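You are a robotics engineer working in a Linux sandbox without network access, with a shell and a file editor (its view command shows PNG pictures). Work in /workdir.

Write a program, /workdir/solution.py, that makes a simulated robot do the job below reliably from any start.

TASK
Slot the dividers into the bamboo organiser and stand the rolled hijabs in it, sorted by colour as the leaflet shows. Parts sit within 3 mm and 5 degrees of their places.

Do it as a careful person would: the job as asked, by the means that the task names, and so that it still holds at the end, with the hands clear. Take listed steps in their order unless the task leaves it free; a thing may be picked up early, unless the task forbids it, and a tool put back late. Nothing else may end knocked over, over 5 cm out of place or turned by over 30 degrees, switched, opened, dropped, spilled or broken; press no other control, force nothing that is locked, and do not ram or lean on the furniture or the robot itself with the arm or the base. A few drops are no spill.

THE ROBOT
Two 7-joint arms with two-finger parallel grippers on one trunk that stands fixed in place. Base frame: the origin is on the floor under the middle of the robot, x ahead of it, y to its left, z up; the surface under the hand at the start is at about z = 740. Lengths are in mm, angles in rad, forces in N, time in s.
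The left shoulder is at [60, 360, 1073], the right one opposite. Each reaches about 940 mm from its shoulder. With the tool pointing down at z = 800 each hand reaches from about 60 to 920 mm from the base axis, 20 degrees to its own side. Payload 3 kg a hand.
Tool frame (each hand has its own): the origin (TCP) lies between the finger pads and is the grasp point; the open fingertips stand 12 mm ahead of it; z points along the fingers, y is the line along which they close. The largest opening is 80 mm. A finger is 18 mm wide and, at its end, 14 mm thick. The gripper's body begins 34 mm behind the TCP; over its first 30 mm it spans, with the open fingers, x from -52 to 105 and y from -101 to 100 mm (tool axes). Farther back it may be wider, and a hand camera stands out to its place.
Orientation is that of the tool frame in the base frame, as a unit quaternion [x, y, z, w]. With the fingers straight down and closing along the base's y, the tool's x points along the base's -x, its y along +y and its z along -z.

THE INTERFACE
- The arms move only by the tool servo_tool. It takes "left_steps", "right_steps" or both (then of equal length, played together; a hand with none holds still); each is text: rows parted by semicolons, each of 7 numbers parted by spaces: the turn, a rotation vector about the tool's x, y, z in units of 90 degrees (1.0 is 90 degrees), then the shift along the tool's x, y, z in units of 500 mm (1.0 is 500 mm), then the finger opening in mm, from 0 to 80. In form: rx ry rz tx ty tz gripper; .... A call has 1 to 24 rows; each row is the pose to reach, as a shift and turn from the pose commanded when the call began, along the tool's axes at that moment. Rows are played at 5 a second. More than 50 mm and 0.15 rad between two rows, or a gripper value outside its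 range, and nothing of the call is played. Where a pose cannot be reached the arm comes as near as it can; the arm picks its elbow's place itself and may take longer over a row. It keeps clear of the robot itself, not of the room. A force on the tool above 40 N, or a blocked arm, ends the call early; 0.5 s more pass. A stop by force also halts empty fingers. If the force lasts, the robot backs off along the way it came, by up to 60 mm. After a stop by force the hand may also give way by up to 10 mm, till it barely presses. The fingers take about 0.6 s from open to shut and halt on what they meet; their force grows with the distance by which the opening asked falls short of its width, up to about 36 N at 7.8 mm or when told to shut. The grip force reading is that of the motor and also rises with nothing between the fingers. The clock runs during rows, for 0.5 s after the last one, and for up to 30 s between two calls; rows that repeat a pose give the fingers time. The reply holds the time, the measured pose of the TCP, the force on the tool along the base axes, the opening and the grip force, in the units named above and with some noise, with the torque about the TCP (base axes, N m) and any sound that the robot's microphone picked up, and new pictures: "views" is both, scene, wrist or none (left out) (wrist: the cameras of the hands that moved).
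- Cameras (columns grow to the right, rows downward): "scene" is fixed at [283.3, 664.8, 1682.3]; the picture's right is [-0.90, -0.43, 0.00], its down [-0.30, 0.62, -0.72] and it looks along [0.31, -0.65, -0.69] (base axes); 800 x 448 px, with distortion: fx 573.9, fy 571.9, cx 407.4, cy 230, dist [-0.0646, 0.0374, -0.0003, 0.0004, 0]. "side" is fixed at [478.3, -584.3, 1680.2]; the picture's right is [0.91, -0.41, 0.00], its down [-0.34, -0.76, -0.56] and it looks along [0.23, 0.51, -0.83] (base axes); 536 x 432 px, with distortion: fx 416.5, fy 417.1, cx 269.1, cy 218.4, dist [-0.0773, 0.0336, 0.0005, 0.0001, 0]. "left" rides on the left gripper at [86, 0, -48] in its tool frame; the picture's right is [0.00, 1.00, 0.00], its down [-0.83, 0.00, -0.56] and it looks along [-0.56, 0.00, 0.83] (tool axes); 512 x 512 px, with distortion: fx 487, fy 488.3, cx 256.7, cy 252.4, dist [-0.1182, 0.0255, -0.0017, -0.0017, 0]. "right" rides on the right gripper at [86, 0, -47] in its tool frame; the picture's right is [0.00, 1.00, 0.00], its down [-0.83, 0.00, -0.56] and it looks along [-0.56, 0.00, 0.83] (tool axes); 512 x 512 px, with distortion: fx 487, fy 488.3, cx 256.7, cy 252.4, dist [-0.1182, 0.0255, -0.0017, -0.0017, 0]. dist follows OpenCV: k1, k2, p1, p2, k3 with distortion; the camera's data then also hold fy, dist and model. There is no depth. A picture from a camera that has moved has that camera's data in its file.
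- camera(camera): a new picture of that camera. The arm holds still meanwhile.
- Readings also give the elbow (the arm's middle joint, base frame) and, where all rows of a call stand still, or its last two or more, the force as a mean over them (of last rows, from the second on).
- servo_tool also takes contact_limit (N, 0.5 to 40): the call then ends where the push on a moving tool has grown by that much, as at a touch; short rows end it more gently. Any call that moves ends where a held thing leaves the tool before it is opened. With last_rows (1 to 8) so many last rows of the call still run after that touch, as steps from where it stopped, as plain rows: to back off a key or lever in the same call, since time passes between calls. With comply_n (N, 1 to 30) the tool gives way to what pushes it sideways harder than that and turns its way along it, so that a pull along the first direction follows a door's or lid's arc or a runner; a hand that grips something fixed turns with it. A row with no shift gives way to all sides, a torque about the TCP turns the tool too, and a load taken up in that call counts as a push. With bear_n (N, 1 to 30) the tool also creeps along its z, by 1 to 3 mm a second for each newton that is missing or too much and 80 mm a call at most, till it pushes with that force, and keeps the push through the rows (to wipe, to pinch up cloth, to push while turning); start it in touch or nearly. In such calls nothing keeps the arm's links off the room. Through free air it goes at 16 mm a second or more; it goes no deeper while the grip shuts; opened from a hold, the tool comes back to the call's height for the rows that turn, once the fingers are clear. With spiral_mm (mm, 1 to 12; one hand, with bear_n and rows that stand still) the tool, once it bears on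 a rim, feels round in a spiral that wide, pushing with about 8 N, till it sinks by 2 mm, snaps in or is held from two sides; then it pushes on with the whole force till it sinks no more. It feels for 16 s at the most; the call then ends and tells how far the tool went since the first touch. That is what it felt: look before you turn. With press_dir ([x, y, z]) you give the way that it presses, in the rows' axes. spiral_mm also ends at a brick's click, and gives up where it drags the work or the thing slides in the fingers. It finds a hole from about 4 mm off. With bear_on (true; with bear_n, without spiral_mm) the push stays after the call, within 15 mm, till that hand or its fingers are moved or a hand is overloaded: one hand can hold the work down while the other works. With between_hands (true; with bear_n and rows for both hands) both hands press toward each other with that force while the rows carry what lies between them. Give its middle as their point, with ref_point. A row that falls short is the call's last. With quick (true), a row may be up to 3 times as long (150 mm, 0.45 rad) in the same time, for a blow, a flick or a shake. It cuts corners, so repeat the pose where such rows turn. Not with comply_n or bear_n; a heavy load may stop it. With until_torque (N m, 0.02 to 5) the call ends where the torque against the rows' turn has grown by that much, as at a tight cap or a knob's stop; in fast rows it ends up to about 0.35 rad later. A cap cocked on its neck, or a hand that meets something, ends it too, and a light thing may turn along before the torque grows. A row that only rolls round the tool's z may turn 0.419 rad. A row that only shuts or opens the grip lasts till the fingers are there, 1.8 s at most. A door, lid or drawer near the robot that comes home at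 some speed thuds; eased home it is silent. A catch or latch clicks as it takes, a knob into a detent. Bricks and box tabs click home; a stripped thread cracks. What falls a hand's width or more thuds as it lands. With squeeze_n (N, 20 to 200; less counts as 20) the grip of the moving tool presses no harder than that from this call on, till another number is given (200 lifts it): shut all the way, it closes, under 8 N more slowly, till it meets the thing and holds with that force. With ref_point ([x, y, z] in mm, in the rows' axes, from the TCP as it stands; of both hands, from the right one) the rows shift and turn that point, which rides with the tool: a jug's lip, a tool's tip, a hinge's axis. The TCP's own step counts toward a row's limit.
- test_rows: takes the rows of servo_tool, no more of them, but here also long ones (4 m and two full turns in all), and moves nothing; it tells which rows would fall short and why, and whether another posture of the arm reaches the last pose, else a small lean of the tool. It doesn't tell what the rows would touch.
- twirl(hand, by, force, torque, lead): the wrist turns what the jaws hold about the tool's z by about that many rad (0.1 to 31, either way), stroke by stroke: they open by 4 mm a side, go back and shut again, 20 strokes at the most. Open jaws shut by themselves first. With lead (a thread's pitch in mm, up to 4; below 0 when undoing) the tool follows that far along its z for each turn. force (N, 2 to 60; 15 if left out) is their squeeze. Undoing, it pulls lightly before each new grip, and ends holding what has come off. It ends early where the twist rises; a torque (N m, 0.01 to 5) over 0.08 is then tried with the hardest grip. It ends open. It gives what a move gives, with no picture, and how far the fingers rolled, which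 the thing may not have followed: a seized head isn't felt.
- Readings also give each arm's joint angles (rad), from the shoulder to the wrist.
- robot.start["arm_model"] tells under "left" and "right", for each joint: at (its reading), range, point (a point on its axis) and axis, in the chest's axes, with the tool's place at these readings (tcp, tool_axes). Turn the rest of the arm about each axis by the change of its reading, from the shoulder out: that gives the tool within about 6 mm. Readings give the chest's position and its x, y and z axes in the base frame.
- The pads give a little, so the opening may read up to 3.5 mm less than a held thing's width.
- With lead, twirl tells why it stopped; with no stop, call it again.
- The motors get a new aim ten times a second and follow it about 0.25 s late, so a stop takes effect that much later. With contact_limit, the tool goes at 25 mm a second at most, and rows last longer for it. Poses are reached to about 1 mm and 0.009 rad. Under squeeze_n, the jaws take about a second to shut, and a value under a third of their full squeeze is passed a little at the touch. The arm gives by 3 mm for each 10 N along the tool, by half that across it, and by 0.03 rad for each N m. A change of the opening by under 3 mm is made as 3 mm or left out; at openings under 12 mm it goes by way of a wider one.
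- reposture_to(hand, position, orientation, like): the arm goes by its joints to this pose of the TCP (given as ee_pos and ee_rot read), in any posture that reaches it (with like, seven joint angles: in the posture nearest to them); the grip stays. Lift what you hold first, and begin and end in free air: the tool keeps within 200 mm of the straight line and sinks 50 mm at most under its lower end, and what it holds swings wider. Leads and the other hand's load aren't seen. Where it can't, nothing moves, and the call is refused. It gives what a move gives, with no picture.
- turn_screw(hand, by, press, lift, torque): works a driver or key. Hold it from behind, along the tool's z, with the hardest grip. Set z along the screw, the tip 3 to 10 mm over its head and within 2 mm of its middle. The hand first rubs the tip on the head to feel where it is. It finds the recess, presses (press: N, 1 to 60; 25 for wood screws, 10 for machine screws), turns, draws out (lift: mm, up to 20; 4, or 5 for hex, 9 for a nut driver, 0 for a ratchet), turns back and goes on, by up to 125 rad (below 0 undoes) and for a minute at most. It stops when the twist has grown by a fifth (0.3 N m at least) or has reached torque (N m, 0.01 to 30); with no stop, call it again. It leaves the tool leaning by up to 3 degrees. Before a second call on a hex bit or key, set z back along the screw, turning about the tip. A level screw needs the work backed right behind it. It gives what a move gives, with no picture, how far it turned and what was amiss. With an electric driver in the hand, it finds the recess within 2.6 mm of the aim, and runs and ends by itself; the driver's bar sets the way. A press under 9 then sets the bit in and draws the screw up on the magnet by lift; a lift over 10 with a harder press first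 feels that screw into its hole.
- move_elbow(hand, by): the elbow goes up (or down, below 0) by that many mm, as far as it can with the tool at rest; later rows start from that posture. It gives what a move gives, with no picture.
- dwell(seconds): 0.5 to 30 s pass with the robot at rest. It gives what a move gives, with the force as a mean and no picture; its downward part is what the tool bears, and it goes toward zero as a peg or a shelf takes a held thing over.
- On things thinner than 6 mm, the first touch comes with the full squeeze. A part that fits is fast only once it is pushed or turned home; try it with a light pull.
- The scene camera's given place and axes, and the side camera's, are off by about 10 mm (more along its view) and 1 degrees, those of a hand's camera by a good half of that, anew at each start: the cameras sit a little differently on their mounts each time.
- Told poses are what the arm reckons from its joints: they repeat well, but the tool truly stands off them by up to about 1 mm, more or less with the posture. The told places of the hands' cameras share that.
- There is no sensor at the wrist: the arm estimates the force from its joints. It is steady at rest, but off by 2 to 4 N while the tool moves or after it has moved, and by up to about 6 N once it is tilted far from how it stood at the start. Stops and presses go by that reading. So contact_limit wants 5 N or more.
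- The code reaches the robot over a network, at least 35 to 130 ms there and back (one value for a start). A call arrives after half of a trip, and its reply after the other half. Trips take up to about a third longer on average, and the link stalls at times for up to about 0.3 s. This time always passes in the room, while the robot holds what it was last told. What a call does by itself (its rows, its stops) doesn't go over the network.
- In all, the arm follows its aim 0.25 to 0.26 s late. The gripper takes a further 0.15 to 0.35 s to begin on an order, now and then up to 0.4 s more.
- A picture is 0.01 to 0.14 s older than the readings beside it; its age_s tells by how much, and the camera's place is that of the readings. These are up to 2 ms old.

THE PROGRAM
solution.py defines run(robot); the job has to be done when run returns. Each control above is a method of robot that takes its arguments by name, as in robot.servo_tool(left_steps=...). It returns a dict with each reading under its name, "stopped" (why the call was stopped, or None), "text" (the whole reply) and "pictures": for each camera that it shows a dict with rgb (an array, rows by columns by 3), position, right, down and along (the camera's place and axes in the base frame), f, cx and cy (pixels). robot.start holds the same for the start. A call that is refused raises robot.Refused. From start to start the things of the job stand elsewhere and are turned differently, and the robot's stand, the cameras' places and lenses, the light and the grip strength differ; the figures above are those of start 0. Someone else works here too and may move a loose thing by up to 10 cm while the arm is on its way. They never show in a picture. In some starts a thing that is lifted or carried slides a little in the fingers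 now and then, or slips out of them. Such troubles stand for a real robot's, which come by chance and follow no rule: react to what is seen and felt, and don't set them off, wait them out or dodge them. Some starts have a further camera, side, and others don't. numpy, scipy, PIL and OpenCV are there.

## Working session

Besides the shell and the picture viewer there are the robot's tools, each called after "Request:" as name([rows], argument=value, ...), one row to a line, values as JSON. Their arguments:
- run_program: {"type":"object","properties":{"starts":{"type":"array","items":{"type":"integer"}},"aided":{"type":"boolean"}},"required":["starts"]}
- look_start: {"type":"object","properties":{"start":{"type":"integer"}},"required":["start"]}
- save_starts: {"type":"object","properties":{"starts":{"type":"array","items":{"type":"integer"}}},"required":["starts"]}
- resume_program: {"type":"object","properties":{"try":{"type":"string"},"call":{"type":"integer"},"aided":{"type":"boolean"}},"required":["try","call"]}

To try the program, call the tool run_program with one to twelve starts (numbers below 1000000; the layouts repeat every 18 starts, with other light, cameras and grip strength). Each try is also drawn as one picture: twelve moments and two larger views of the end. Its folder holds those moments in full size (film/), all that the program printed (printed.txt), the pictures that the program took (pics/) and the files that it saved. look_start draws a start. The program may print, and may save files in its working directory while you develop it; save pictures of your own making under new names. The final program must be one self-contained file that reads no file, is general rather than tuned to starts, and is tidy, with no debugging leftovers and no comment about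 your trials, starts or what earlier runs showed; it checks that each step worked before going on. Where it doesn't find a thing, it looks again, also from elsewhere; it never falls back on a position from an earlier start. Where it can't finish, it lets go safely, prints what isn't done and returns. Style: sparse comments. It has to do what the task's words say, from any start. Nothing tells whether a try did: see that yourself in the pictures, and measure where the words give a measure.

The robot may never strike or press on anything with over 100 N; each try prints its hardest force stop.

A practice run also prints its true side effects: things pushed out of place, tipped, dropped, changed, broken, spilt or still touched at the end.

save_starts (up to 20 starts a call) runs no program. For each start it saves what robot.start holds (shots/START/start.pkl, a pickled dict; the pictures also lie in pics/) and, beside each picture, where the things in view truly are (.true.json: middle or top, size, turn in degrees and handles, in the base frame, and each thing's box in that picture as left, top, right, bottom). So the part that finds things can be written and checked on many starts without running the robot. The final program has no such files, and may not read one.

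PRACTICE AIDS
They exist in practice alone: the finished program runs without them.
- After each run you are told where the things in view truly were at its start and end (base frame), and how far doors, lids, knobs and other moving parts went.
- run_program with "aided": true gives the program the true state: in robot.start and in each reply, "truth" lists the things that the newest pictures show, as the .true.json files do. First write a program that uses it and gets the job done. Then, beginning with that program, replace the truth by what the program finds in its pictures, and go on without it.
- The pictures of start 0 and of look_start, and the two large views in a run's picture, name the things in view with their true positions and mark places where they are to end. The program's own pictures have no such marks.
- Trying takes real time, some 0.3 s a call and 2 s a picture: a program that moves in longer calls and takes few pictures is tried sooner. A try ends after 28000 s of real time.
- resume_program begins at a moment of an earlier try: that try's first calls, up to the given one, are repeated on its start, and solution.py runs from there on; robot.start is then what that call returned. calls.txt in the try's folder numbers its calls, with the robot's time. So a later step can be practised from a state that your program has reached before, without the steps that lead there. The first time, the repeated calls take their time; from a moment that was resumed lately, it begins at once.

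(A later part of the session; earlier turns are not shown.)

Request:
run_program(starts=[200,201,202,203,204,205,206,207,208,209,210,211], aided=false)

```text
start 200: the program ran to its end; ended at 620 s after 381 calls; force stops 0; side effects: none; picture: runs/026_start200/film.png
truly, at the start (base frame, mm): bamboo organiser middle [574.0, -75.0, 772.0], turned -88.0 degrees; long divider middle [783.0, 59.0, 775.0], turned -89.0 degrees; long divider middle [818.0, 60.0, 775.0], turned -89.0 degrees; short divider middle [742.0, -210.0, 775.0], turned -90.0 degrees; short divider middle [777.0, -210.0, 775.0], turned -90.0 degrees; short divider middle [812.0, -210.0, 775.0], turned -90.0 degrees; rolled hijab middle [575.0, -278.0, 786.0], turned -133.0 degrees; rolled hijab middle [410.0, 74.0, 786.0], turned -175.0 degrees; rolled hijab middle [574.0, -422.0, 786.0], turned 85.0 degrees; rolled hijab middle [610.0, 231.0, 786.0], turned -176.0 degrees; rolled hijab middle [705.0, 163.0, 786.0], turned 56.0 degrees; rolled hijab middle [497.0, -395.0, 786.0], turned -79.0 degrees; rolled hijab middle [750.0, 249.0, 786.0], turned -85.0 degrees; rolled hijab middle [733.0, -358.0, 786.0], turned 59.0 degrees; rolled hijab middle [494.0, -302.0, 786.0], turned -5.0 degrees; rolled hijab middle [492.0, 157.0, 786.0], turned 140.0 degrees
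truly, at the end (base frame, mm): bamboo organiser middle [574.0, -75.0, 772.0], turned -88.0 degrees; long divider middle [607.0, -73.0, 774.0], turned -88.0 degrees; long divider middle [543.0, -75.0, 774.0], turned -88.0 degrees; short divider middle [572.0, -10.0, 774.0], turned -178.0 degrees; short divider middle [574.0, -74.0, 774.0], turned -178.0 degrees; short divider middle [578.0, -139.0, 774.0], turned -178.0 degrees; rolled hijab middle [635.0, 25.0, 791.0], turned -116.0 degrees; rolled hijab middle [637.0, -39.0, 791.0], turned -143.0 degrees; rolled hijab middle [639.0, -104.0, 791.0], turned 117.0 degrees; rolled hijab middle [643.0, -168.0, 791.0], turned -158.0 degrees; rolled hijab middle [570.0, 22.0, 791.0], turned -2.0 degrees; rolled hijab middle [574.0, -42.0, 791.0], turned -76.0 degrees; rolled hijab middle [576.0, -106.0, 791.0], turned -97.0 degrees; rolled hijab middle [579.0, -171.0, 791.0], turned 122.0 degrees; rolled hijab middle [508.0, 20.0, 791.0], turned 13.0 degrees; rolled hijab middle [508.0, -45.0, 791.0], turned 142.0 degrees

start 201: the program ran to its end; ended at 633 s after 422 calls; force stops 0; side effects: none; picture: runs/026_start201/film.png
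truly, at the start (base frame, mm): bamboo organiser middle [632.0, 27.0, 772.0], turned -87.0 degrees; long divider middle [822.0, 209.0, 775.0], turned -88.0 degrees; long divider middle [857.0, 210.0, 775.0], turned -88.0 degrees; short divider middle [792.0, -110.0, 775.0], turned -90.0 degrees; short divider middle [827.0, -110.0, 775.0], turned -90.0 degrees; short divider middle [862.0, -110.0, 775.0], turned -90.0 degrees; rolled hijab middle [596.0, -154.0, 786.0], turned 0.0 degrees; rolled hijab middle [455.0, 148.0, 786.0], turned 15.0 degrees; rolled hijab middle [602.0, -274.0, 786.0], turned -117.0 degrees; rolled hijab middle [677.0, 312.0, 786.0], turned 171.0 degrees; rolled hijab middle [743.0, 218.0, 786.0], turned 54.0 degrees; rolled hijab middle [383.0, -266.0, 786.0], turned 154.0 degrees; rolled hijab middle [760.0, 347.0, 786.0], turned 48.0 degrees; rolled hijab middle [815.0, -277.0, 786.0], turned -159.0 degrees; rolled hijab middle [431.0, -152.0, 786.0], turned -41.0 degrees; rolled hijab middle [522.0, 325.0, 786.0], turned 130.0 degrees
truly, at the end (base frame, mm): bamboo organiser middle [632.0, 27.0, 772.0], turned -87.0 degrees; long divider middle [665.0, 28.0, 774.0], turned -87.0 degrees; long divider middle [601.0, 25.0, 774.0], turned -87.0 degrees; short divider middle [630.0, 91.0, 774.0], turned -178.0 degrees; short divider middle [633.0, 27.0, 774.0], turned -177.0 degrees; short divider middle [637.0, -37.0, 774.0], turned 3.0 degrees; rolled hijab middle [693.0, 127.0, 791.0], turned 35.0 degrees; rolled hijab middle [695.0, 62.0, 791.0], turned 18.0 degrees; rolled hijab middle [700.0, -2.0, 791.0], turned -100.0 degrees; rolled hijab middle [702.0, -67.0, 791.0], turned 87.0 degrees; rolled hijab middle [628.0, 123.0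, 791.0], turned 86.0 degrees; rolled hijab middle [631.0, 58.0, 791.0], turned -174.0 degrees; rolled hijab middle [634.0, -4.0, 791.0], turned 20.0 degrees; rolled hijab middle [639.0, -69.0, 791.0], turned -127.0 degrees; rolled hijab middle [565.0, 121.0, 791.0], turned -39.0 degrees; rolled hijab middle [567.0, 56.0, 791.0], turned 118.0 degrees

start 202: the program ran to its end; ended at 577 s after 370 calls; force stops 0; side effects: none; picture: runs/026_start202/film.png
truly, at the start (base frame, mm): bamboo organiser middle [580.0, 33.0, 772.0], turned -90.0 degrees; long divider middle [768.0, 140.0, 775.0], turned -96.0 degrees; long divider middle [803.0, 136.0, 775.0], turned -96.0 degrees; short divider middle [745.0, -128.0, 775.0], turned -92.0 degrees; short divider middle [780.0, -129.0, 775.0], turned -92.0 degrees; short divider middle [815.0, -131.0, 775.0], turned -92.0 degrees; rolled hijab middle [588.0, -156.0, 786.0], turned 18.0 degrees; rolled hijab middle [510.0, 227.0, 786.0], turned -94.0 degrees; rolled hijab middle [549.0, -240.0, 786.0], turned -169.0 degrees; rolled hijab middle [601.0, 338.0, 786.0], turned 171.0 degrees; rolled hijab middle [687.0, 220.0, 786.0], turned 44.0 degrees; rolled hijab middle [627.0, -252.0, 786.0], turned 11.0 degrees; rolled hijab middle [690.0, 310.0, 786.0], turned -125.0 degrees; rolled hijab middle [697.0, -356.0, 786.0], turned -140.0 degrees; rolled hijab middle [392.0, -121.0, 786.0], turned 93.0 degrees; rolled hijab middle [435.0, 249.0, 786.0], turned 147.0 degrees
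truly, at the end (base frame, mm): bamboo organiser middle [580.0, 33.0, 772.0], turned -90.0 degrees; long divider middle [613.0, 33.0, 774.0], turned -90.0 degrees; long divider middle [549.0, 33.0, 774.0], turned -90.0 degrees; short divider middle [581.0, 97.0, 774.0], turned 180.0 degrees; short divider middle [581.0, 33.0, 774.0], turned 180.0 degrees; short divider middle [581.0, -31.0, 774.0], turned 180.0 degrees; rolled hijab middle [647.0, 129.0, 791.0], turned 18.0 degrees; rolled hijab middle [645.0, 65.0, 791.0], turned -94.0 degrees; rolled hijab middle [646.0, 1.0, 791.0], turned -154.0 degrees; rolled hijab middle [646.0, -62.0, 791.0], turned 66.0 degrees; rolled hijab middle [582.0, 130.0, 791.0], turned -46.0 degrees; rolled hijab middle [581.0, 66.0, 791.0], turned -4.0 degrees; rolled hijab middle [581.0, 1.0, 791.0], turned -170.0 degrees; rolled hijab middle [581.0, -63.0, 791.0], turned -110.0 degrees; rolled hijab middle [517.0, 129.0, 791.0], turned 78.0 degrees; rolled hijab middle [517.0, 66.0, 791.0], turned 132.0 degrees

start 203: the program ran to its end; ended at 717 s after 447 calls; force stops 0; side effects: none; picture: runs/026_start203/film.png
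truly, at the start (base frame, mm): bamboo organiser middle [650.0, 26.0, 772.0], turned -90.0 degrees; long divider middle [809.0, 149.0, 775.0], turned -86.0 degrees; long divider middle [844.0, 151.0, 775.0], turned -86.0 degrees; short divider middle [792.0, -110.0, 775.0], turned -90.0 degrees; short divider middle [827.0, -110.0, 775.0], turned -90.0 degrees; short divider middle [862.0, -110.0, 775.0], turned -90.0 degrees; rolled hijab middle [657.0, -160.0, 786.0], turned 19.0 degrees; rolled hijab middle [459.0, 93.0, 786.0], turned -112.0 degrees; rolled hijab middle [650.0, -238.0, 786.0], turned -156.0 degrees; rolled hijab middle [659.0, 318.0, 786.0], turned 174.0 degrees; rolled hijab middle [740.0, 218.0, 786.0], turned 46.0 degrees; rolled hijab middle [528.0, -299.0, 786.0], turned -6.0 degrees; rolled hijab middle [786.0, 322.0, 786.0], turned -99.0 degrees; rolled hijab middle [802.0, -260.0, 786.0], turned -147.0 degrees; rolled hijab middle [485.0, -83.0, 786.0], turned 46.0 degrees; rolled hijab middle [413.0, 172.0, 786.0], turned -97.0 degrees
truly, at the end (base frame, mm): bamboo organiser middle [650.0, 26.0, 772.0], turned -90.0 degrees; long divider middle [684.0, 26.0, 774.0], turned -90.0 degrees; long divider middle [619.0, 25.0, 774.0], turned -90.0 degrees; short divider middle [651.0, 90.0, 774.0], turned -180.0 degrees; short divider middle [652.0, 25.0, 774.0], turned -179.0 degrees; short divider middle [652.0, -39.0, 774.0], turned -180.0 degrees; rolled hijab middle [714.0, 123.0, 791.0], turned 95.0 degrees; rolled hijab middle [715.0, 58.0, 791.0], turned -97.0 degrees; rolled hijab middle [715.0, -6.0, 791.0], turned -111.0 degrees; rolled hijab middle [716.0, -71.0, 791.0], turned 114.0 degrees; rolled hijab middle [650.0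, 123.0, 791.0], turned 62.0 degrees; rolled hijab middle [652.0, 58.0, 791.0], turned 9.0 degrees; rolled hijab middle [651.0, -6.0, 791.0], turned -114.0 degrees; rolled hijab middle [652.0, -70.0, 791.0], turned -142.0 degrees; rolled hijab middle [587.0, 122.0, 791.0], turned 91.0 degrees; rolled hijab middle [586.0, 57.0, 791.0], turned -97.0 degrees

start 204: the program ran to its end; ended at 659 s after 418 calls; force stops 0; side effects: none; picture: runs/026_start204/film.png
truly, at the start (base frame, mm): bamboo organiser middle [586.0, -20.0, 772.0], turned -90.0 degrees; long divider middle [780.0, 81.0, 775.0], turned -89.0 degrees; long divider middle [815.0, 82.0, 775.0], turned -89.0 degrees; short divider middle [748.0, -163.0, 775.0], turned -90.0 degrees; short divider middle [783.0, -163.0, 775.0], turned -90.0 degrees; short divider middle [818.0, -163.0, 775.0], turned -90.0 degrees; rolled hijab middle [579.0, -205.0, 786.0], turned -122.0 degrees; rolled hijab middle [405.0, 95.0, 786.0], turned -63.0 degrees; rolled hijab middle [612.0, -337.0, 786.0], turned -132.0 degrees; rolled hijab middle [503.0, 191.0, 786.0], turned -7.0 degrees; rolled hijab middle [701.0, 189.0, 786.0], turned 38.0 degrees; rolled hijab middle [484.0, -262.0, 786.0], turned -5.0 degrees; rolled hijab middle [651.0, 289.0, 786.0], turned -122.0 degrees; rolled hijab middle [719.0, -319.0, 786.0], turned -134.0 degrees; rolled hijab middle [387.0, -200.0, 786.0], turned -117.0 degrees; rolled hijab middle [393.0, 215.0, 786.0], turned 80.0 degrees
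truly, at the end (base frame, mm): bamboo organiser middle [586.0, -20.0, 772.0], turned -90.0 degrees; long divider middle [619.0, -20.0, 774.0], turned -90.0 degrees; long divider middle [555.0, -20.0, 774.0], turned -90.0 degrees; short divider middle [587.0, 44.0, 774.0], turned 180.0 degrees; short divider middle [587.0, -20.0, 774.0], turned 180.0 degrees; short divider middle [588.0, -84.0, 774.0], turned 180.0 degrees; rolled hijab middle [651.0, 76.0, 791.0], turned -137.0 degrees; rolled hijab middle [652.0, 13.0, 791.0], turned -48.0 degrees; rolled hijab middle [651.0, -52.0, 791.0], turned -102.0 degrees; rolled hijab middle [651.0, -116.0, 791.0], turned -7.0 degrees; rolled hijab middle [588.0, 76.0, 791.0], turned -7.0 degrees; rolled hijab middle [588.0, 11.0, 791.0], turned 25.0 degrees; rolled hijab middle [586.0, -52.0, 791.0], turned -92.0 degrees; rolled hijab middle [587.0, -116.0, 791.0], turned -149.0 degrees; rolled hijab middle [524.0, 76.0, 791.0], turned -117.0 degrees; rolled hijab middle [523.0, 13.0, 791.0], turned 18.0 degrees

start 205: the program ran to its end; ended at 639 s after 407 calls; force stops 0; side effects: none; picture: runs/026_start205/film.png
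truly, at the start (base frame, mm): bamboo organiser middle [553.0, -100.0, 772.0], turned 6.0 degrees; long divider middle [762.0, 73.0, 775.0], turned -87.0 degrees; long divider middle [797.0, 75.0, 775.0], turned -87.0 degrees; short divider middle [737.0, -262.0, 775.0], turned -86.0 degrees; short divider middle [772.0, -259.0, 775.0], turned -86.0 degrees; short divider middle [807.0, -256.0, 775.0], turned -86.0 degrees; rolled hijab middle [530.0, -325.0, 786.0], turned -56.0 degrees; rolled hijab middle [395.0, 77.0, 786.0], turned -85.0 degrees; rolled hijab middle [579.0, -446.0, 786.0], turned -34.0 degrees; rolled hijab middle [613.0, 163.0, 786.0], turned -179.0 degrees; rolled hijab middle [687.0, 70.0, 786.0], turned 44.0 degrees; rolled hijab middle [478.0, -450.0, 786.0], turned -70.0 degrees; rolled hijab middle [699.0, 177.0, 786.0], turned -93.0 degrees; rolled hijab middle [740.0, -450.0, 786.0], turned -42.0 degrees; rolled hijab middle [378.0, -325.0, 786.0], turned -106.0 degrees; rolled hijab middle [522.0, 169.0, 786.0], turned 123.0 degrees
truly, at the end (base frame, mm): bamboo organiser middle [553.0, -100.0, 772.0], turned 6.0 degrees; long divider middle [549.0, -67.0, 774.0], turned -174.0 degrees; long divider middle [556.0, -131.0, 774.0], turned 6.0 degrees; short divider middle [489.0, -106.0, 774.0], turned -84.0 degrees; short divider middle [553.0, -99.0, 774.0], turned -84.0 degrees; short divider middle [616.0, -92.0, 774.0], turned -84.0 degrees; rolled hijab middle [450.0, -44.0, 791.0], turned -35.0 degrees; rolled hijab middle [513.0, -38.0, 791.0], turned -64.0 degrees; rolled hijab middle [577.0, -31.0, 791.0], turned -27.0 degrees; rolled hijab middle [641.0, -25.0, 791.0], turned 173.0 degrees; rolled hijab middle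 [456.0, -108.0, 791.0], turned 81.0 degrees; rolled hijab middle [521.0, -102.0, 791.0], turned -19.0 degrees; rolled hijab middle [585.0, -95.0, 791.0], turned -101.0 degrees; rolled hijab middle [649.0, -88.0, 791.0], turned -6.0 degrees; rolled hijab middle [463.0, -173.0, 791.0], turned -54.0 degrees; rolled hijab middle [527.0, -167.0, 791.0], turned 144.0 degrees

start 206: the program ran to its end; ended at 804 s after 525 calls; force stops 0; side effects: none; picture: runs/026_start206/film.png
truly, at the start (base frame, mm): bamboo organiser middle [555.0, 27.0, 772.0], turned 179.0 degrees; long divider middle [819.0, 157.0, 775.0], turned -97.0 degrees; long divider middle [854.0, 153.0, 775.0], turned -97.0 degrees; short divider middle [792.0, -110.0, 775.0], turned -90.0 degrees; short divider middle [827.0, -110.0, 775.0], turned -90.0 degrees; short divider middle [862.0, -110.0, 775.0], turned -90.0 degrees; rolled hijab middle [661.0, -161.0, 786.0], turned 8.0 degrees; rolled hijab middle [585.0, 203.0, 786.0], turned -89.0 degrees; rolled hijab middle [611.0, -261.0, 786.0], turned -127.0 degrees; rolled hijab middle [570.0, 329.0, 786.0], turned -6.0 degrees; rolled hijab middle [745.0, 190.0, 786.0], turned 50.0 degrees; rolled hijab middle [478.0, -261.0, 786.0], turned -58.0 degrees; rolled hijab middle [748.0, 355.0, 786.0], turned 76.0 degrees; rolled hijab middle [816.0, -273.0, 786.0], turned -48.0 degrees; rolled hijab middle [585.0, -166.0, 786.0], turned -83.0 degrees; rolled hijab middle [471.0, 215.0, 786.0], turned -172.0 degrees
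truly, at the end (base frame, mm): bamboo organiser middle [555.0, 28.0, 772.0], turned 179.0 degrees; long divider middle [554.0, -5.0, 774.0], turned -1.0 degrees; long divider middle [555.0, 59.0, 774.0], turned -1.0 degrees; short divider middle [619.0, 25.0, 774.0], turned -91.0 degrees; short divider middle [555.0, 26.0, 774.0], turned -91.0 degrees; short divider middle [491.0, 28.0, 774.0], turned 89.0 degrees; rolled hijab middle [651.0, -39.0, 791.0], turned 22.0 degrees; rolled hijab middle [587.0, -37.0, 791.0], turned -90.0 degrees; rolled hijab middle [523.0, -36.0, 791.0], turned -143.0 degrees; rolled hijab middle [458.0, -35.0, 791.0], turned -53.0 degrees; rolled hijab middle [651.0, 26.0, 791.0], turned 48.0 degrees; rolled hijab middle [588.0, 26.0, 791.0], turned -74.0 degrees; rolled hijab middle [523.0, 28.0, 791.0], turned 42.0 degrees; rolled hijab middle [459.0, 29.0, 791.0], turned -34.0 degrees; rolled hijab middle [653.0, 89.0, 791.0], turned -150.0 degrees; rolled hijab middle [589.0, 91.0, 791.0], turned -175.0 degrees

start 207: the program ran to its end; ended at 1626 s after 736 calls; force stops 0; side effects: none; picture: runs/026_start207/film.png
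truly, at the start (base frame, mm): bamboo organiser middle [649.0, 34.0, 772.0], turned -90.0 degrees; long divider middle [821.0, 136.0, 775.0], turned -89.0 degrees; long divider middle [856.0, 136.0, 775.0], turned -89.0 degrees; short divider middle [792.0, -110.0, 775.0], turned -90.0 degrees; short divider middle [827.0, -110.0, 775.0], turned -90.0 degrees; short divider middle [862.0, -110.0, 775.0], turned -90.0 degrees; rolled hijab middle [642.0, -160.0, 786.0], turned -163.0 degrees; rolled hijab middle [425.0, 199.0, 786.0], turned 82.0 degrees; rolled hijab middle [647.0, -241.0, 786.0], turned -155.0 degrees; rolled hijab middle [524.0, 291.0, 786.0], turned 58.0 degrees; rolled hijab middle [737.0, 222.0, 786.0], turned 51.0 degrees; rolled hijab middle [530.0, -237.0, 786.0], turned -141.0 degrees; rolled hijab middle [796.0, 321.0, 786.0], turned 169.0 degrees; rolled hijab middle [799.0, -256.0, 786.0], turned -126.0 degrees; rolled hijab middle [437.0, -64.0, 786.0], turned 8.0 degrees; rolled hijab middle [618.0, 387.0, 786.0], turned 46.0 degrees
truly, at the end (base frame, mm): bamboo organiser middle [649.0, 34.0, 772.0], turned -90.0 degrees; long divider middle [682.0, 34.0, 774.0], turned -90.0 degrees; long divider middle [618.0, 34.0, 774.0], turned -90.0 degrees; short divider middle [783.0, -112.0, 760.0], turned -92.0 degrees; short divider middle [650.0, 98.0, 774.0], turned -180.0 degrees; short divider middle [649.0, 34.0, 774.0], turned -180.0 degrees; rolled hijab middle [642.0, -160.0, 786.0], turned -163.0 degrees; rolled hijab middle [425.0, 199.0, 786.0], turned 82.0 degrees; rolled hijab middle [647.0, -241.0, 786.0], turned -155.0 degrees; rolled hijab middle [524.0, 291.0, 786.0], turned 58.0 degrees; rolled hijab middle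 [737.0, 222.0, 786.0], turned 51.0 degrees; rolled hijab middle [530.0, -237.0, 786.0], turned -141.0 degrees; rolled hijab middle [796.0, 321.0, 786.0], turned 169.0 degrees; rolled hijab middle [799.0, -256.0, 786.0], turned -126.0 degrees; rolled hijab middle [437.0, -64.0, 786.0], turned 8.0 degrees; rolled hijab middle [618.0, 387.0, 786.0], turned 46.0 degrees
Not done: slotting divider 5, standing the green hijab, standing the teal hijab, standing the blue hijab, standing the purple hijab, standing the yellow hijab, standing the orange hijab, standing the red hijab, standing the pink hijab, standing the white hijab, standing the tan hijab, standing the brown hijab, standing the black hijab, checking the hijabs (the grip missed it).

start 208: the program ran to its end; ended at 627 s after 398 calls; force stops 0; side effects: none; picture: runs/026_start208/film.png
truly, at the start (base frame, mm): bamboo organiser middle [656.0, 36.0, 772.0], turned -89.0 degrees; long divider middle [817.0, 142.0, 775.0], turned -93.0 degrees; long divider middle [852.0, 140.0, 775.0], turned -93.0 degrees; short divider middle [798.0, -95.0, 775.0], turned -93.0 degrees; short divider middle [833.0, -97.0, 775.0], turned -93.0 degrees; short divider middle [868.0, -99.0, 775.0], turned -93.0 degrees; rolled hijab middle [659.0, -149.0, 786.0], turned -2.0 degrees; rolled hijab middle [518.0, 257.0, 786.0], turned -121.0 degrees; rolled hijab middle [621.0, -294.0, 786.0], turned -58.0 degrees; rolled hijab middle [620.0, 393.0, 786.0], turned -115.0 degrees; rolled hijab middle [745.0, 247.0, 786.0], turned -125.0 degrees; rolled hijab middle [436.0, -264.0, 786.0], turned -129.0 degrees; rolled hijab middle [784.0, 386.0, 786.0], turned -81.0 degrees; rolled hijab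 middle [708.0, -233.0, 786.0], turned 5.0 degrees; rolled hijab middle [566.0, -209.0, 786.0], turned -54.0 degrees; rolled hijab middle [522.0, 346.0, 786.0], turned -26.0 degrees
truly, at the end (base frame, mm): bamboo organiser middle [656.0, 36.0, 772.0], turned -89.0 degrees; long divider middle [689.0, 37.0, 774.0], turned -89.0 degrees; long divider middle [625.0, 36.0, 774.0], turned -89.0 degrees; short divider middle [656.0, 101.0, 774.0], turned -180.0 degrees; short divider middle [657.0, 36.0, 774.0], turned -179.0 degrees; short divider middle [657.0, -28.0, 774.0], turned -179.0 degrees; rolled hijab middle [719.0, 133.0, 791.0], turned 58.0 degrees; rolled hijab middle [721.0, 69.0, 791.0], turned -120.0 degrees; rolled hijab middle [721.0, 5.0, 791.0], turned 3.0 degrees; rolled hijab middle [721.0, -59.0, 791.0], turned -129.0 degrees; rolled hijab middle [655.0, 132.0, 791.0], turned -109.0 degrees; rolled hijab middle [656.0, 68.0, 791.0], turned -114.0 degrees; rolled hijab middle [657.0, 4.0, 791.0], turned -111.0 degrees; rolled hijab middle [658.0, -59.0, 791.0], turned 20.0 degrees; rolled hijab middle [591.0, 133.0, 791.0], turned -54.0 degrees; rolled hijab middle [592.0, 68.0, 791.0], turned -40.0 degrees

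start 209: the program ran to its end; ended at 742 s after 476 calls; force stops 0; side effects: none; picture: runs/026_start209/film.png
truly, at the start (base frame, mm): bamboo organiser middle [586.0, -70.0, 772.0], turned -90.0 degrees; long divider middle [779.0, 47.0, 775.0], turned -92.0 degrees; long divider middle [814.0, 46.0, 775.0], turned -92.0 degrees; short divider middle [742.0, -210.0, 775.0], turned -90.0 degrees; short divider middle [777.0, -210.0, 775.0], turned -90.0 degrees; short divider middle [812.0, -210.0, 775.0], turned -90.0 degrees; rolled hijab middle [602.0, -283.0, 786.0], turned 175.0 degrees; rolled hijab middle [432.0, 3.0, 786.0], turned -124.0 degrees; rolled hijab middle [640.0, -402.0, 786.0], turned 177.0 degrees; rolled hijab middle [549.0, 237.0, 786.0], turned 62.0 degrees; rolled hijab middle [711.0, 132.0, 786.0], turned 23.0 degrees; rolled hijab middle [454.0, -360.0, 786.0], turned -126.0 degrees; rolled hijab middle [708.0, 240.0, 786.0], turned -100.0 degrees; rolled hijab middle [775.0, -349.0, 786.0], turned -1.0 degrees; rolled hijab middle [417.0, -186.0, 786.0], turned -32.0 degrees; rolled hijab middle [414.0, 113.0, 786.0], turned -86.0 degrees
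truly, at the end (base frame, mm): bamboo organiser middle [586.0, -70.0, 772.0], turned -90.0 degrees; long divider middle [619.0, -70.0, 774.0], turned -90.0 degrees; long divider middle [555.0, -70.0, 774.0], turned -90.0 degrees; short divider middle [586.0, -6.0, 774.0], turned -180.0 degrees; short divider middle [587.0, -70.0, 774.0], turned -180.0 degrees; short divider middle [587.0, -135.0, 774.0], turned -180.0 degrees; rolled hijab middle [652.0, 26.0, 791.0], turned 176.0 degrees; rolled hijab middle [651.0, -37.0, 791.0], turned -139.0 degrees; rolled hijab middle [653.0, -103.0, 791.0], turned -167.0 degrees; rolled hijab middle [652.0, -165.0, 791.0], turned 48.0 degrees; rolled hijab middle [586.0, 26.0, 791.0], turned 99.0 degrees; rolled hijab middle [587.0, -39.0, 791.0], turned -102.0 degrees; rolled hijab middle [587.0, -103.0, 791.0], turned -115.0 degrees; rolled hijab middle [589.0, -166.0, 791.0], turned 29.0 degrees; rolled hijab middle [524.0, 27.0, 791.0], turned -17.0 degrees; rolled hijab middle [523.0, -39.0, 791.0], turned -71.0 degrees

start 210: the program ran to its end; ended at 651 s after 423 calls; force stops 0; side effects: none; picture: runs/026_start210/film.png
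truly, at the start (base frame, mm): bamboo organiser middle [581.0, -16.0, 772.0], turned -88.0 degrees; long divider middle [746.0, 176.0, 775.0], turned -94.0 degrees; long divider middle [781.0, 173.0, 775.0], turned -94.0 degrees; short divider middle [742.0, -160.0, 775.0], turned -90.0 degrees; short divider middle [777.0, -160.0, 775.0], turned -90.0 degrees; short divider middle [812.0, -160.0, 775.0], turned -90.0 degrees; rolled hijab middle [607.0, -210.0, 786.0], turned 19.0 degrees; rolled hijab middle [379.0, 210.0, 786.0], turned 142.0 degrees; rolled hijab middle [580.0, -337.0, 786.0], turned -174.0 degrees; rolled hijab middle [498.0, 192.0, 786.0], turned -29.0 degrees; rolled hijab middle [680.0, 246.0, 786.0], turned 88.0 degrees; rolled hijab middle [400.0, -151.0, 786.0], turned -121.0 degrees; rolled hijab middle [674.0, 348.0, 786.0], turned -25.0 degrees; rolled hijab middle [765.0, -316.0, 786.0], turned 82.0 degrees; rolled hijab middle [506.0, -212.0, 786.0], turned -23.0 degrees; rolled hijab middle [432.0, 297.0, 786.0], turned 91.0 degrees
truly, at the end (base frame, mm): bamboo organiser middle [581.0, -16.0, 772.0], turned -88.0 degrees; long divider middle [614.0, -15.0, 774.0], turned -88.0 degrees; long divider middle [550.0, -17.0, 774.0], turned -88.0 degrees; short divider middle [579.0, 48.0, 774.0], turned -178.0 degrees; short divider middle [581.0, -16.0, 774.0], turned -178.0 degrees; short divider middle [584.0, -80.0, 774.0], turned -178.0 degrees; rolled hijab middle [642.0, 83.0, 791.0], turned 37.0 degrees; rolled hijab middle [645.0, 18.0, 791.0], turned 84.0 degrees; rolled hijab middle [647.0, -45.0, 791.0], turned -126.0 degrees; rolled hijab middle [650.0, -109.0, 791.0], turned -42.0 degrees; rolled hijab middle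 [578.0, 81.0, 791.0], turned 76.0 degrees; rolled hijab middle [582.0, 16.0, 791.0], turned -89.0 degrees; rolled hijab middle [583.0, -48.0, 791.0], turned -53.0 degrees; rolled hijab middle [585.0, -112.0, 791.0], turned 129.0 degrees; rolled hijab middle [515.0, 79.0, 791.0], turned -51.0 degrees; rolled hijab middle [516.0, 14.0, 791.0], turned 78.0 degrees

start 211: the program ran to its end; ended at 688 s after 438 calls; force stops 0; side effects: none; picture: runs/026_start211/film.png
truly, at the start (base frame, mm): bamboo organiser middle [586.0, -20.0, 772.0], turned -90.0 degrees; long divider middle [767.0, 121.0, 775.0], turned -89.0 degrees; long divider middle [802.0, 121.0, 775.0], turned -89.0 degrees; short divider middle [742.0, -160.0, 775.0], turned -90.0 degrees; short divider middle [777.0, -160.0, 775.0], turned -90.0 degrees; short divider middle [812.0, -160.0, 775.0], turned -90.0 degrees; rolled hijab middle [588.0, -227.0, 786.0], turned -169.0 degrees; rolled hijab middle [530.0, 187.0, 786.0], turned -85.0 degrees; rolled hijab middle [599.0, -334.0, 786.0], turned 132.0 degrees; rolled hijab middle [554.0, 324.0, 786.0], turned 95.0 degrees; rolled hijab middle [689.0, 197.0, 786.0], turned 38.0 degrees; rolled hijab middle [497.0, -361.0, 786.0], turned 111.0 degrees; rolled hijab middle [704.0, 278.0, 786.0], turned -66.0 degrees; rolled hijab middle [695.0, -331.0, 786.0], turned -6.0 degrees; rolled hijab middle [503.0, -256.0, 786.0], turned -66.0 degrees; rolled hijab middle [446.0, 199.0, 786.0], turned -120.0 degrees
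truly, at the end (base frame, mm): bamboo organiser middle [586.0, -20.0, 772.0], turned -90.0 degrees; long divider middle [619.0, -20.0, 774.0], turned -90.0 degrees; long divider middle [555.0, -20.0, 774.0], turned -90.0 degrees; short divider middle [588.0, 44.0, 774.0], turned -180.0 degrees; short divider middle [587.0, -20.0, 774.0], turned -180.0 degrees; short divider middle [587.0, -84.0, 774.0], turned -180.0 degrees; rolled hijab middle [652.0, 77.0, 791.0], turned -169.0 degrees; rolled hijab middle [651.0, 13.0, 791.0], turned -84.0 degrees; rolled hijab middle [652.0, -52.0, 791.0], turned 162.0 degrees; rolled hijab middle [651.0, -116.0, 791.0], turned 80.0 degrees; rolled hijab middle [587.0, 77.0, 791.0], turned 38.0 degrees; rolled hijab middle [587.0, 13.0, 791.0], turned 111.0 degrees; rolled hijab middle [587.0, -52.0, 791.0], turned -96.0 degrees; rolled hijab middle [587.0, -117.0, 791.0], turned -22.0 degrees; rolled hijab middle [524.0, 77.0, 791.0], turned -66.0 degrees; rolled hijab middle [523.0, 12.0, 791.0], turned -119.0 degrees
```

View /workdir/runs/026_start207/film.png

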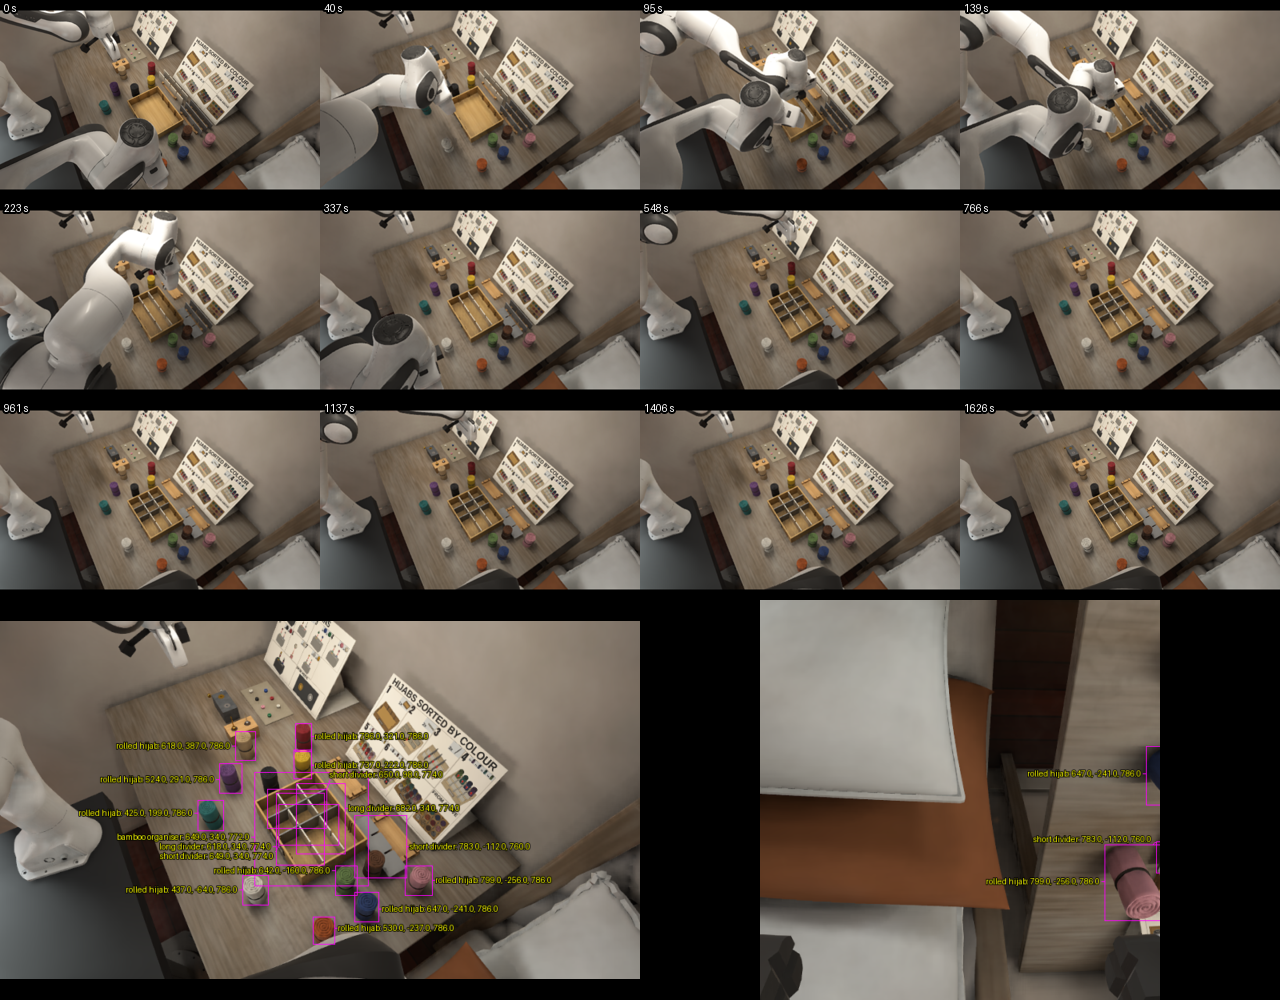

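```bash
cd /workdir; ls runs/026_start207; ls runs/026_start207/pics | wc -l; cat runs/026_start207/printed.txt; cat dev/errs.py; sed -n 1,5p runs/026_start207/calls.txt
```

```text
calls.txt
film
film.png
pics
printed.txt
solution.py
610
Not done: slotting divider 5, standing the green hijab, standing the teal hijab, standing the blue hijab, standing the purple hijab, standing the yellow hijab, standing the orange hijab, standing the red hijab, standing the pink hijab, standing the white hijab, standing the tan hijab, standing the brown hijab, standing the black hijab, checking the hijabs (the grip missed it).
import sys,glob,re,numpy as np
np.set_printoptions(precision=2,suppress=True,linewidth=200)
R=[]
for f in sorted(sum([glob.glob(f'/workdir/runs/{p}*/dbg.txt') for p in sys.argv[1:]],[])):
    rows=[]
    for l in open(f):
        if l.startswith('   ERR'):
            w=l.split(); v=np.array(w[3:],float)
            if np.abs(v[:2]).max()<5: rows.append((w[1],w[2],v))
    A=np.array([r[2] for r in rows]); ok=~np.isnan(A[:,4])
    print(f.split('/')[-2],len(A),'pred',A[:,:2].mean(0),A[:,:2].std(0),'seen',A[:,2:4].mean(0),A[:,2:4].std(0),'true-seen',(A[ok,4:6]-A[ok,2:4]).mean(0),(A[ok,4:6]-A[ok,2:4]).std(0),'true',A[ok,4:6].mean(0))
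    R+=[(f,)+r for r in rows]
import pickle; pickle.dump(R,open('/tmp/errs.pkl','wb'))
A=np.array([r[3] for r in R]); M=A[:,6:].reshape(-1,2,2)
e=np.einsum('nij,ni->nj',M,A[:,2:4]-A[:,:2]); print('seen-pred in tool frame',e.mean(0),e.std(0))
for arm in ('left','right'):
    k=np.array([r[2]==arm for r in R]); print(arm,k.sum(),'tool',e[k].mean(0),e[k].std(0),'tray',(A[k,2:4]-A[k,:2]).mean(0),(A[k,2:4]-A[k,:2]).std(0))
for c in dict.fromkeys(r[1] for r in R):
    k=np.array([r[1]==c for r in R]); print(c,k.sum(),'seen',A[k,2:4].mean(0),A[k,2:4].std(0),'true-seen',np.nanmean(A[k,4:6]-A[k,2:4],0),np.nanstd(A[k,4:6]-A[k,2:4],0))
1 0.1 s camera
2 0.2 s camera
3 2.2 s servo_tool
4 4.2 s servo_tool
5 4.3 s camera
```

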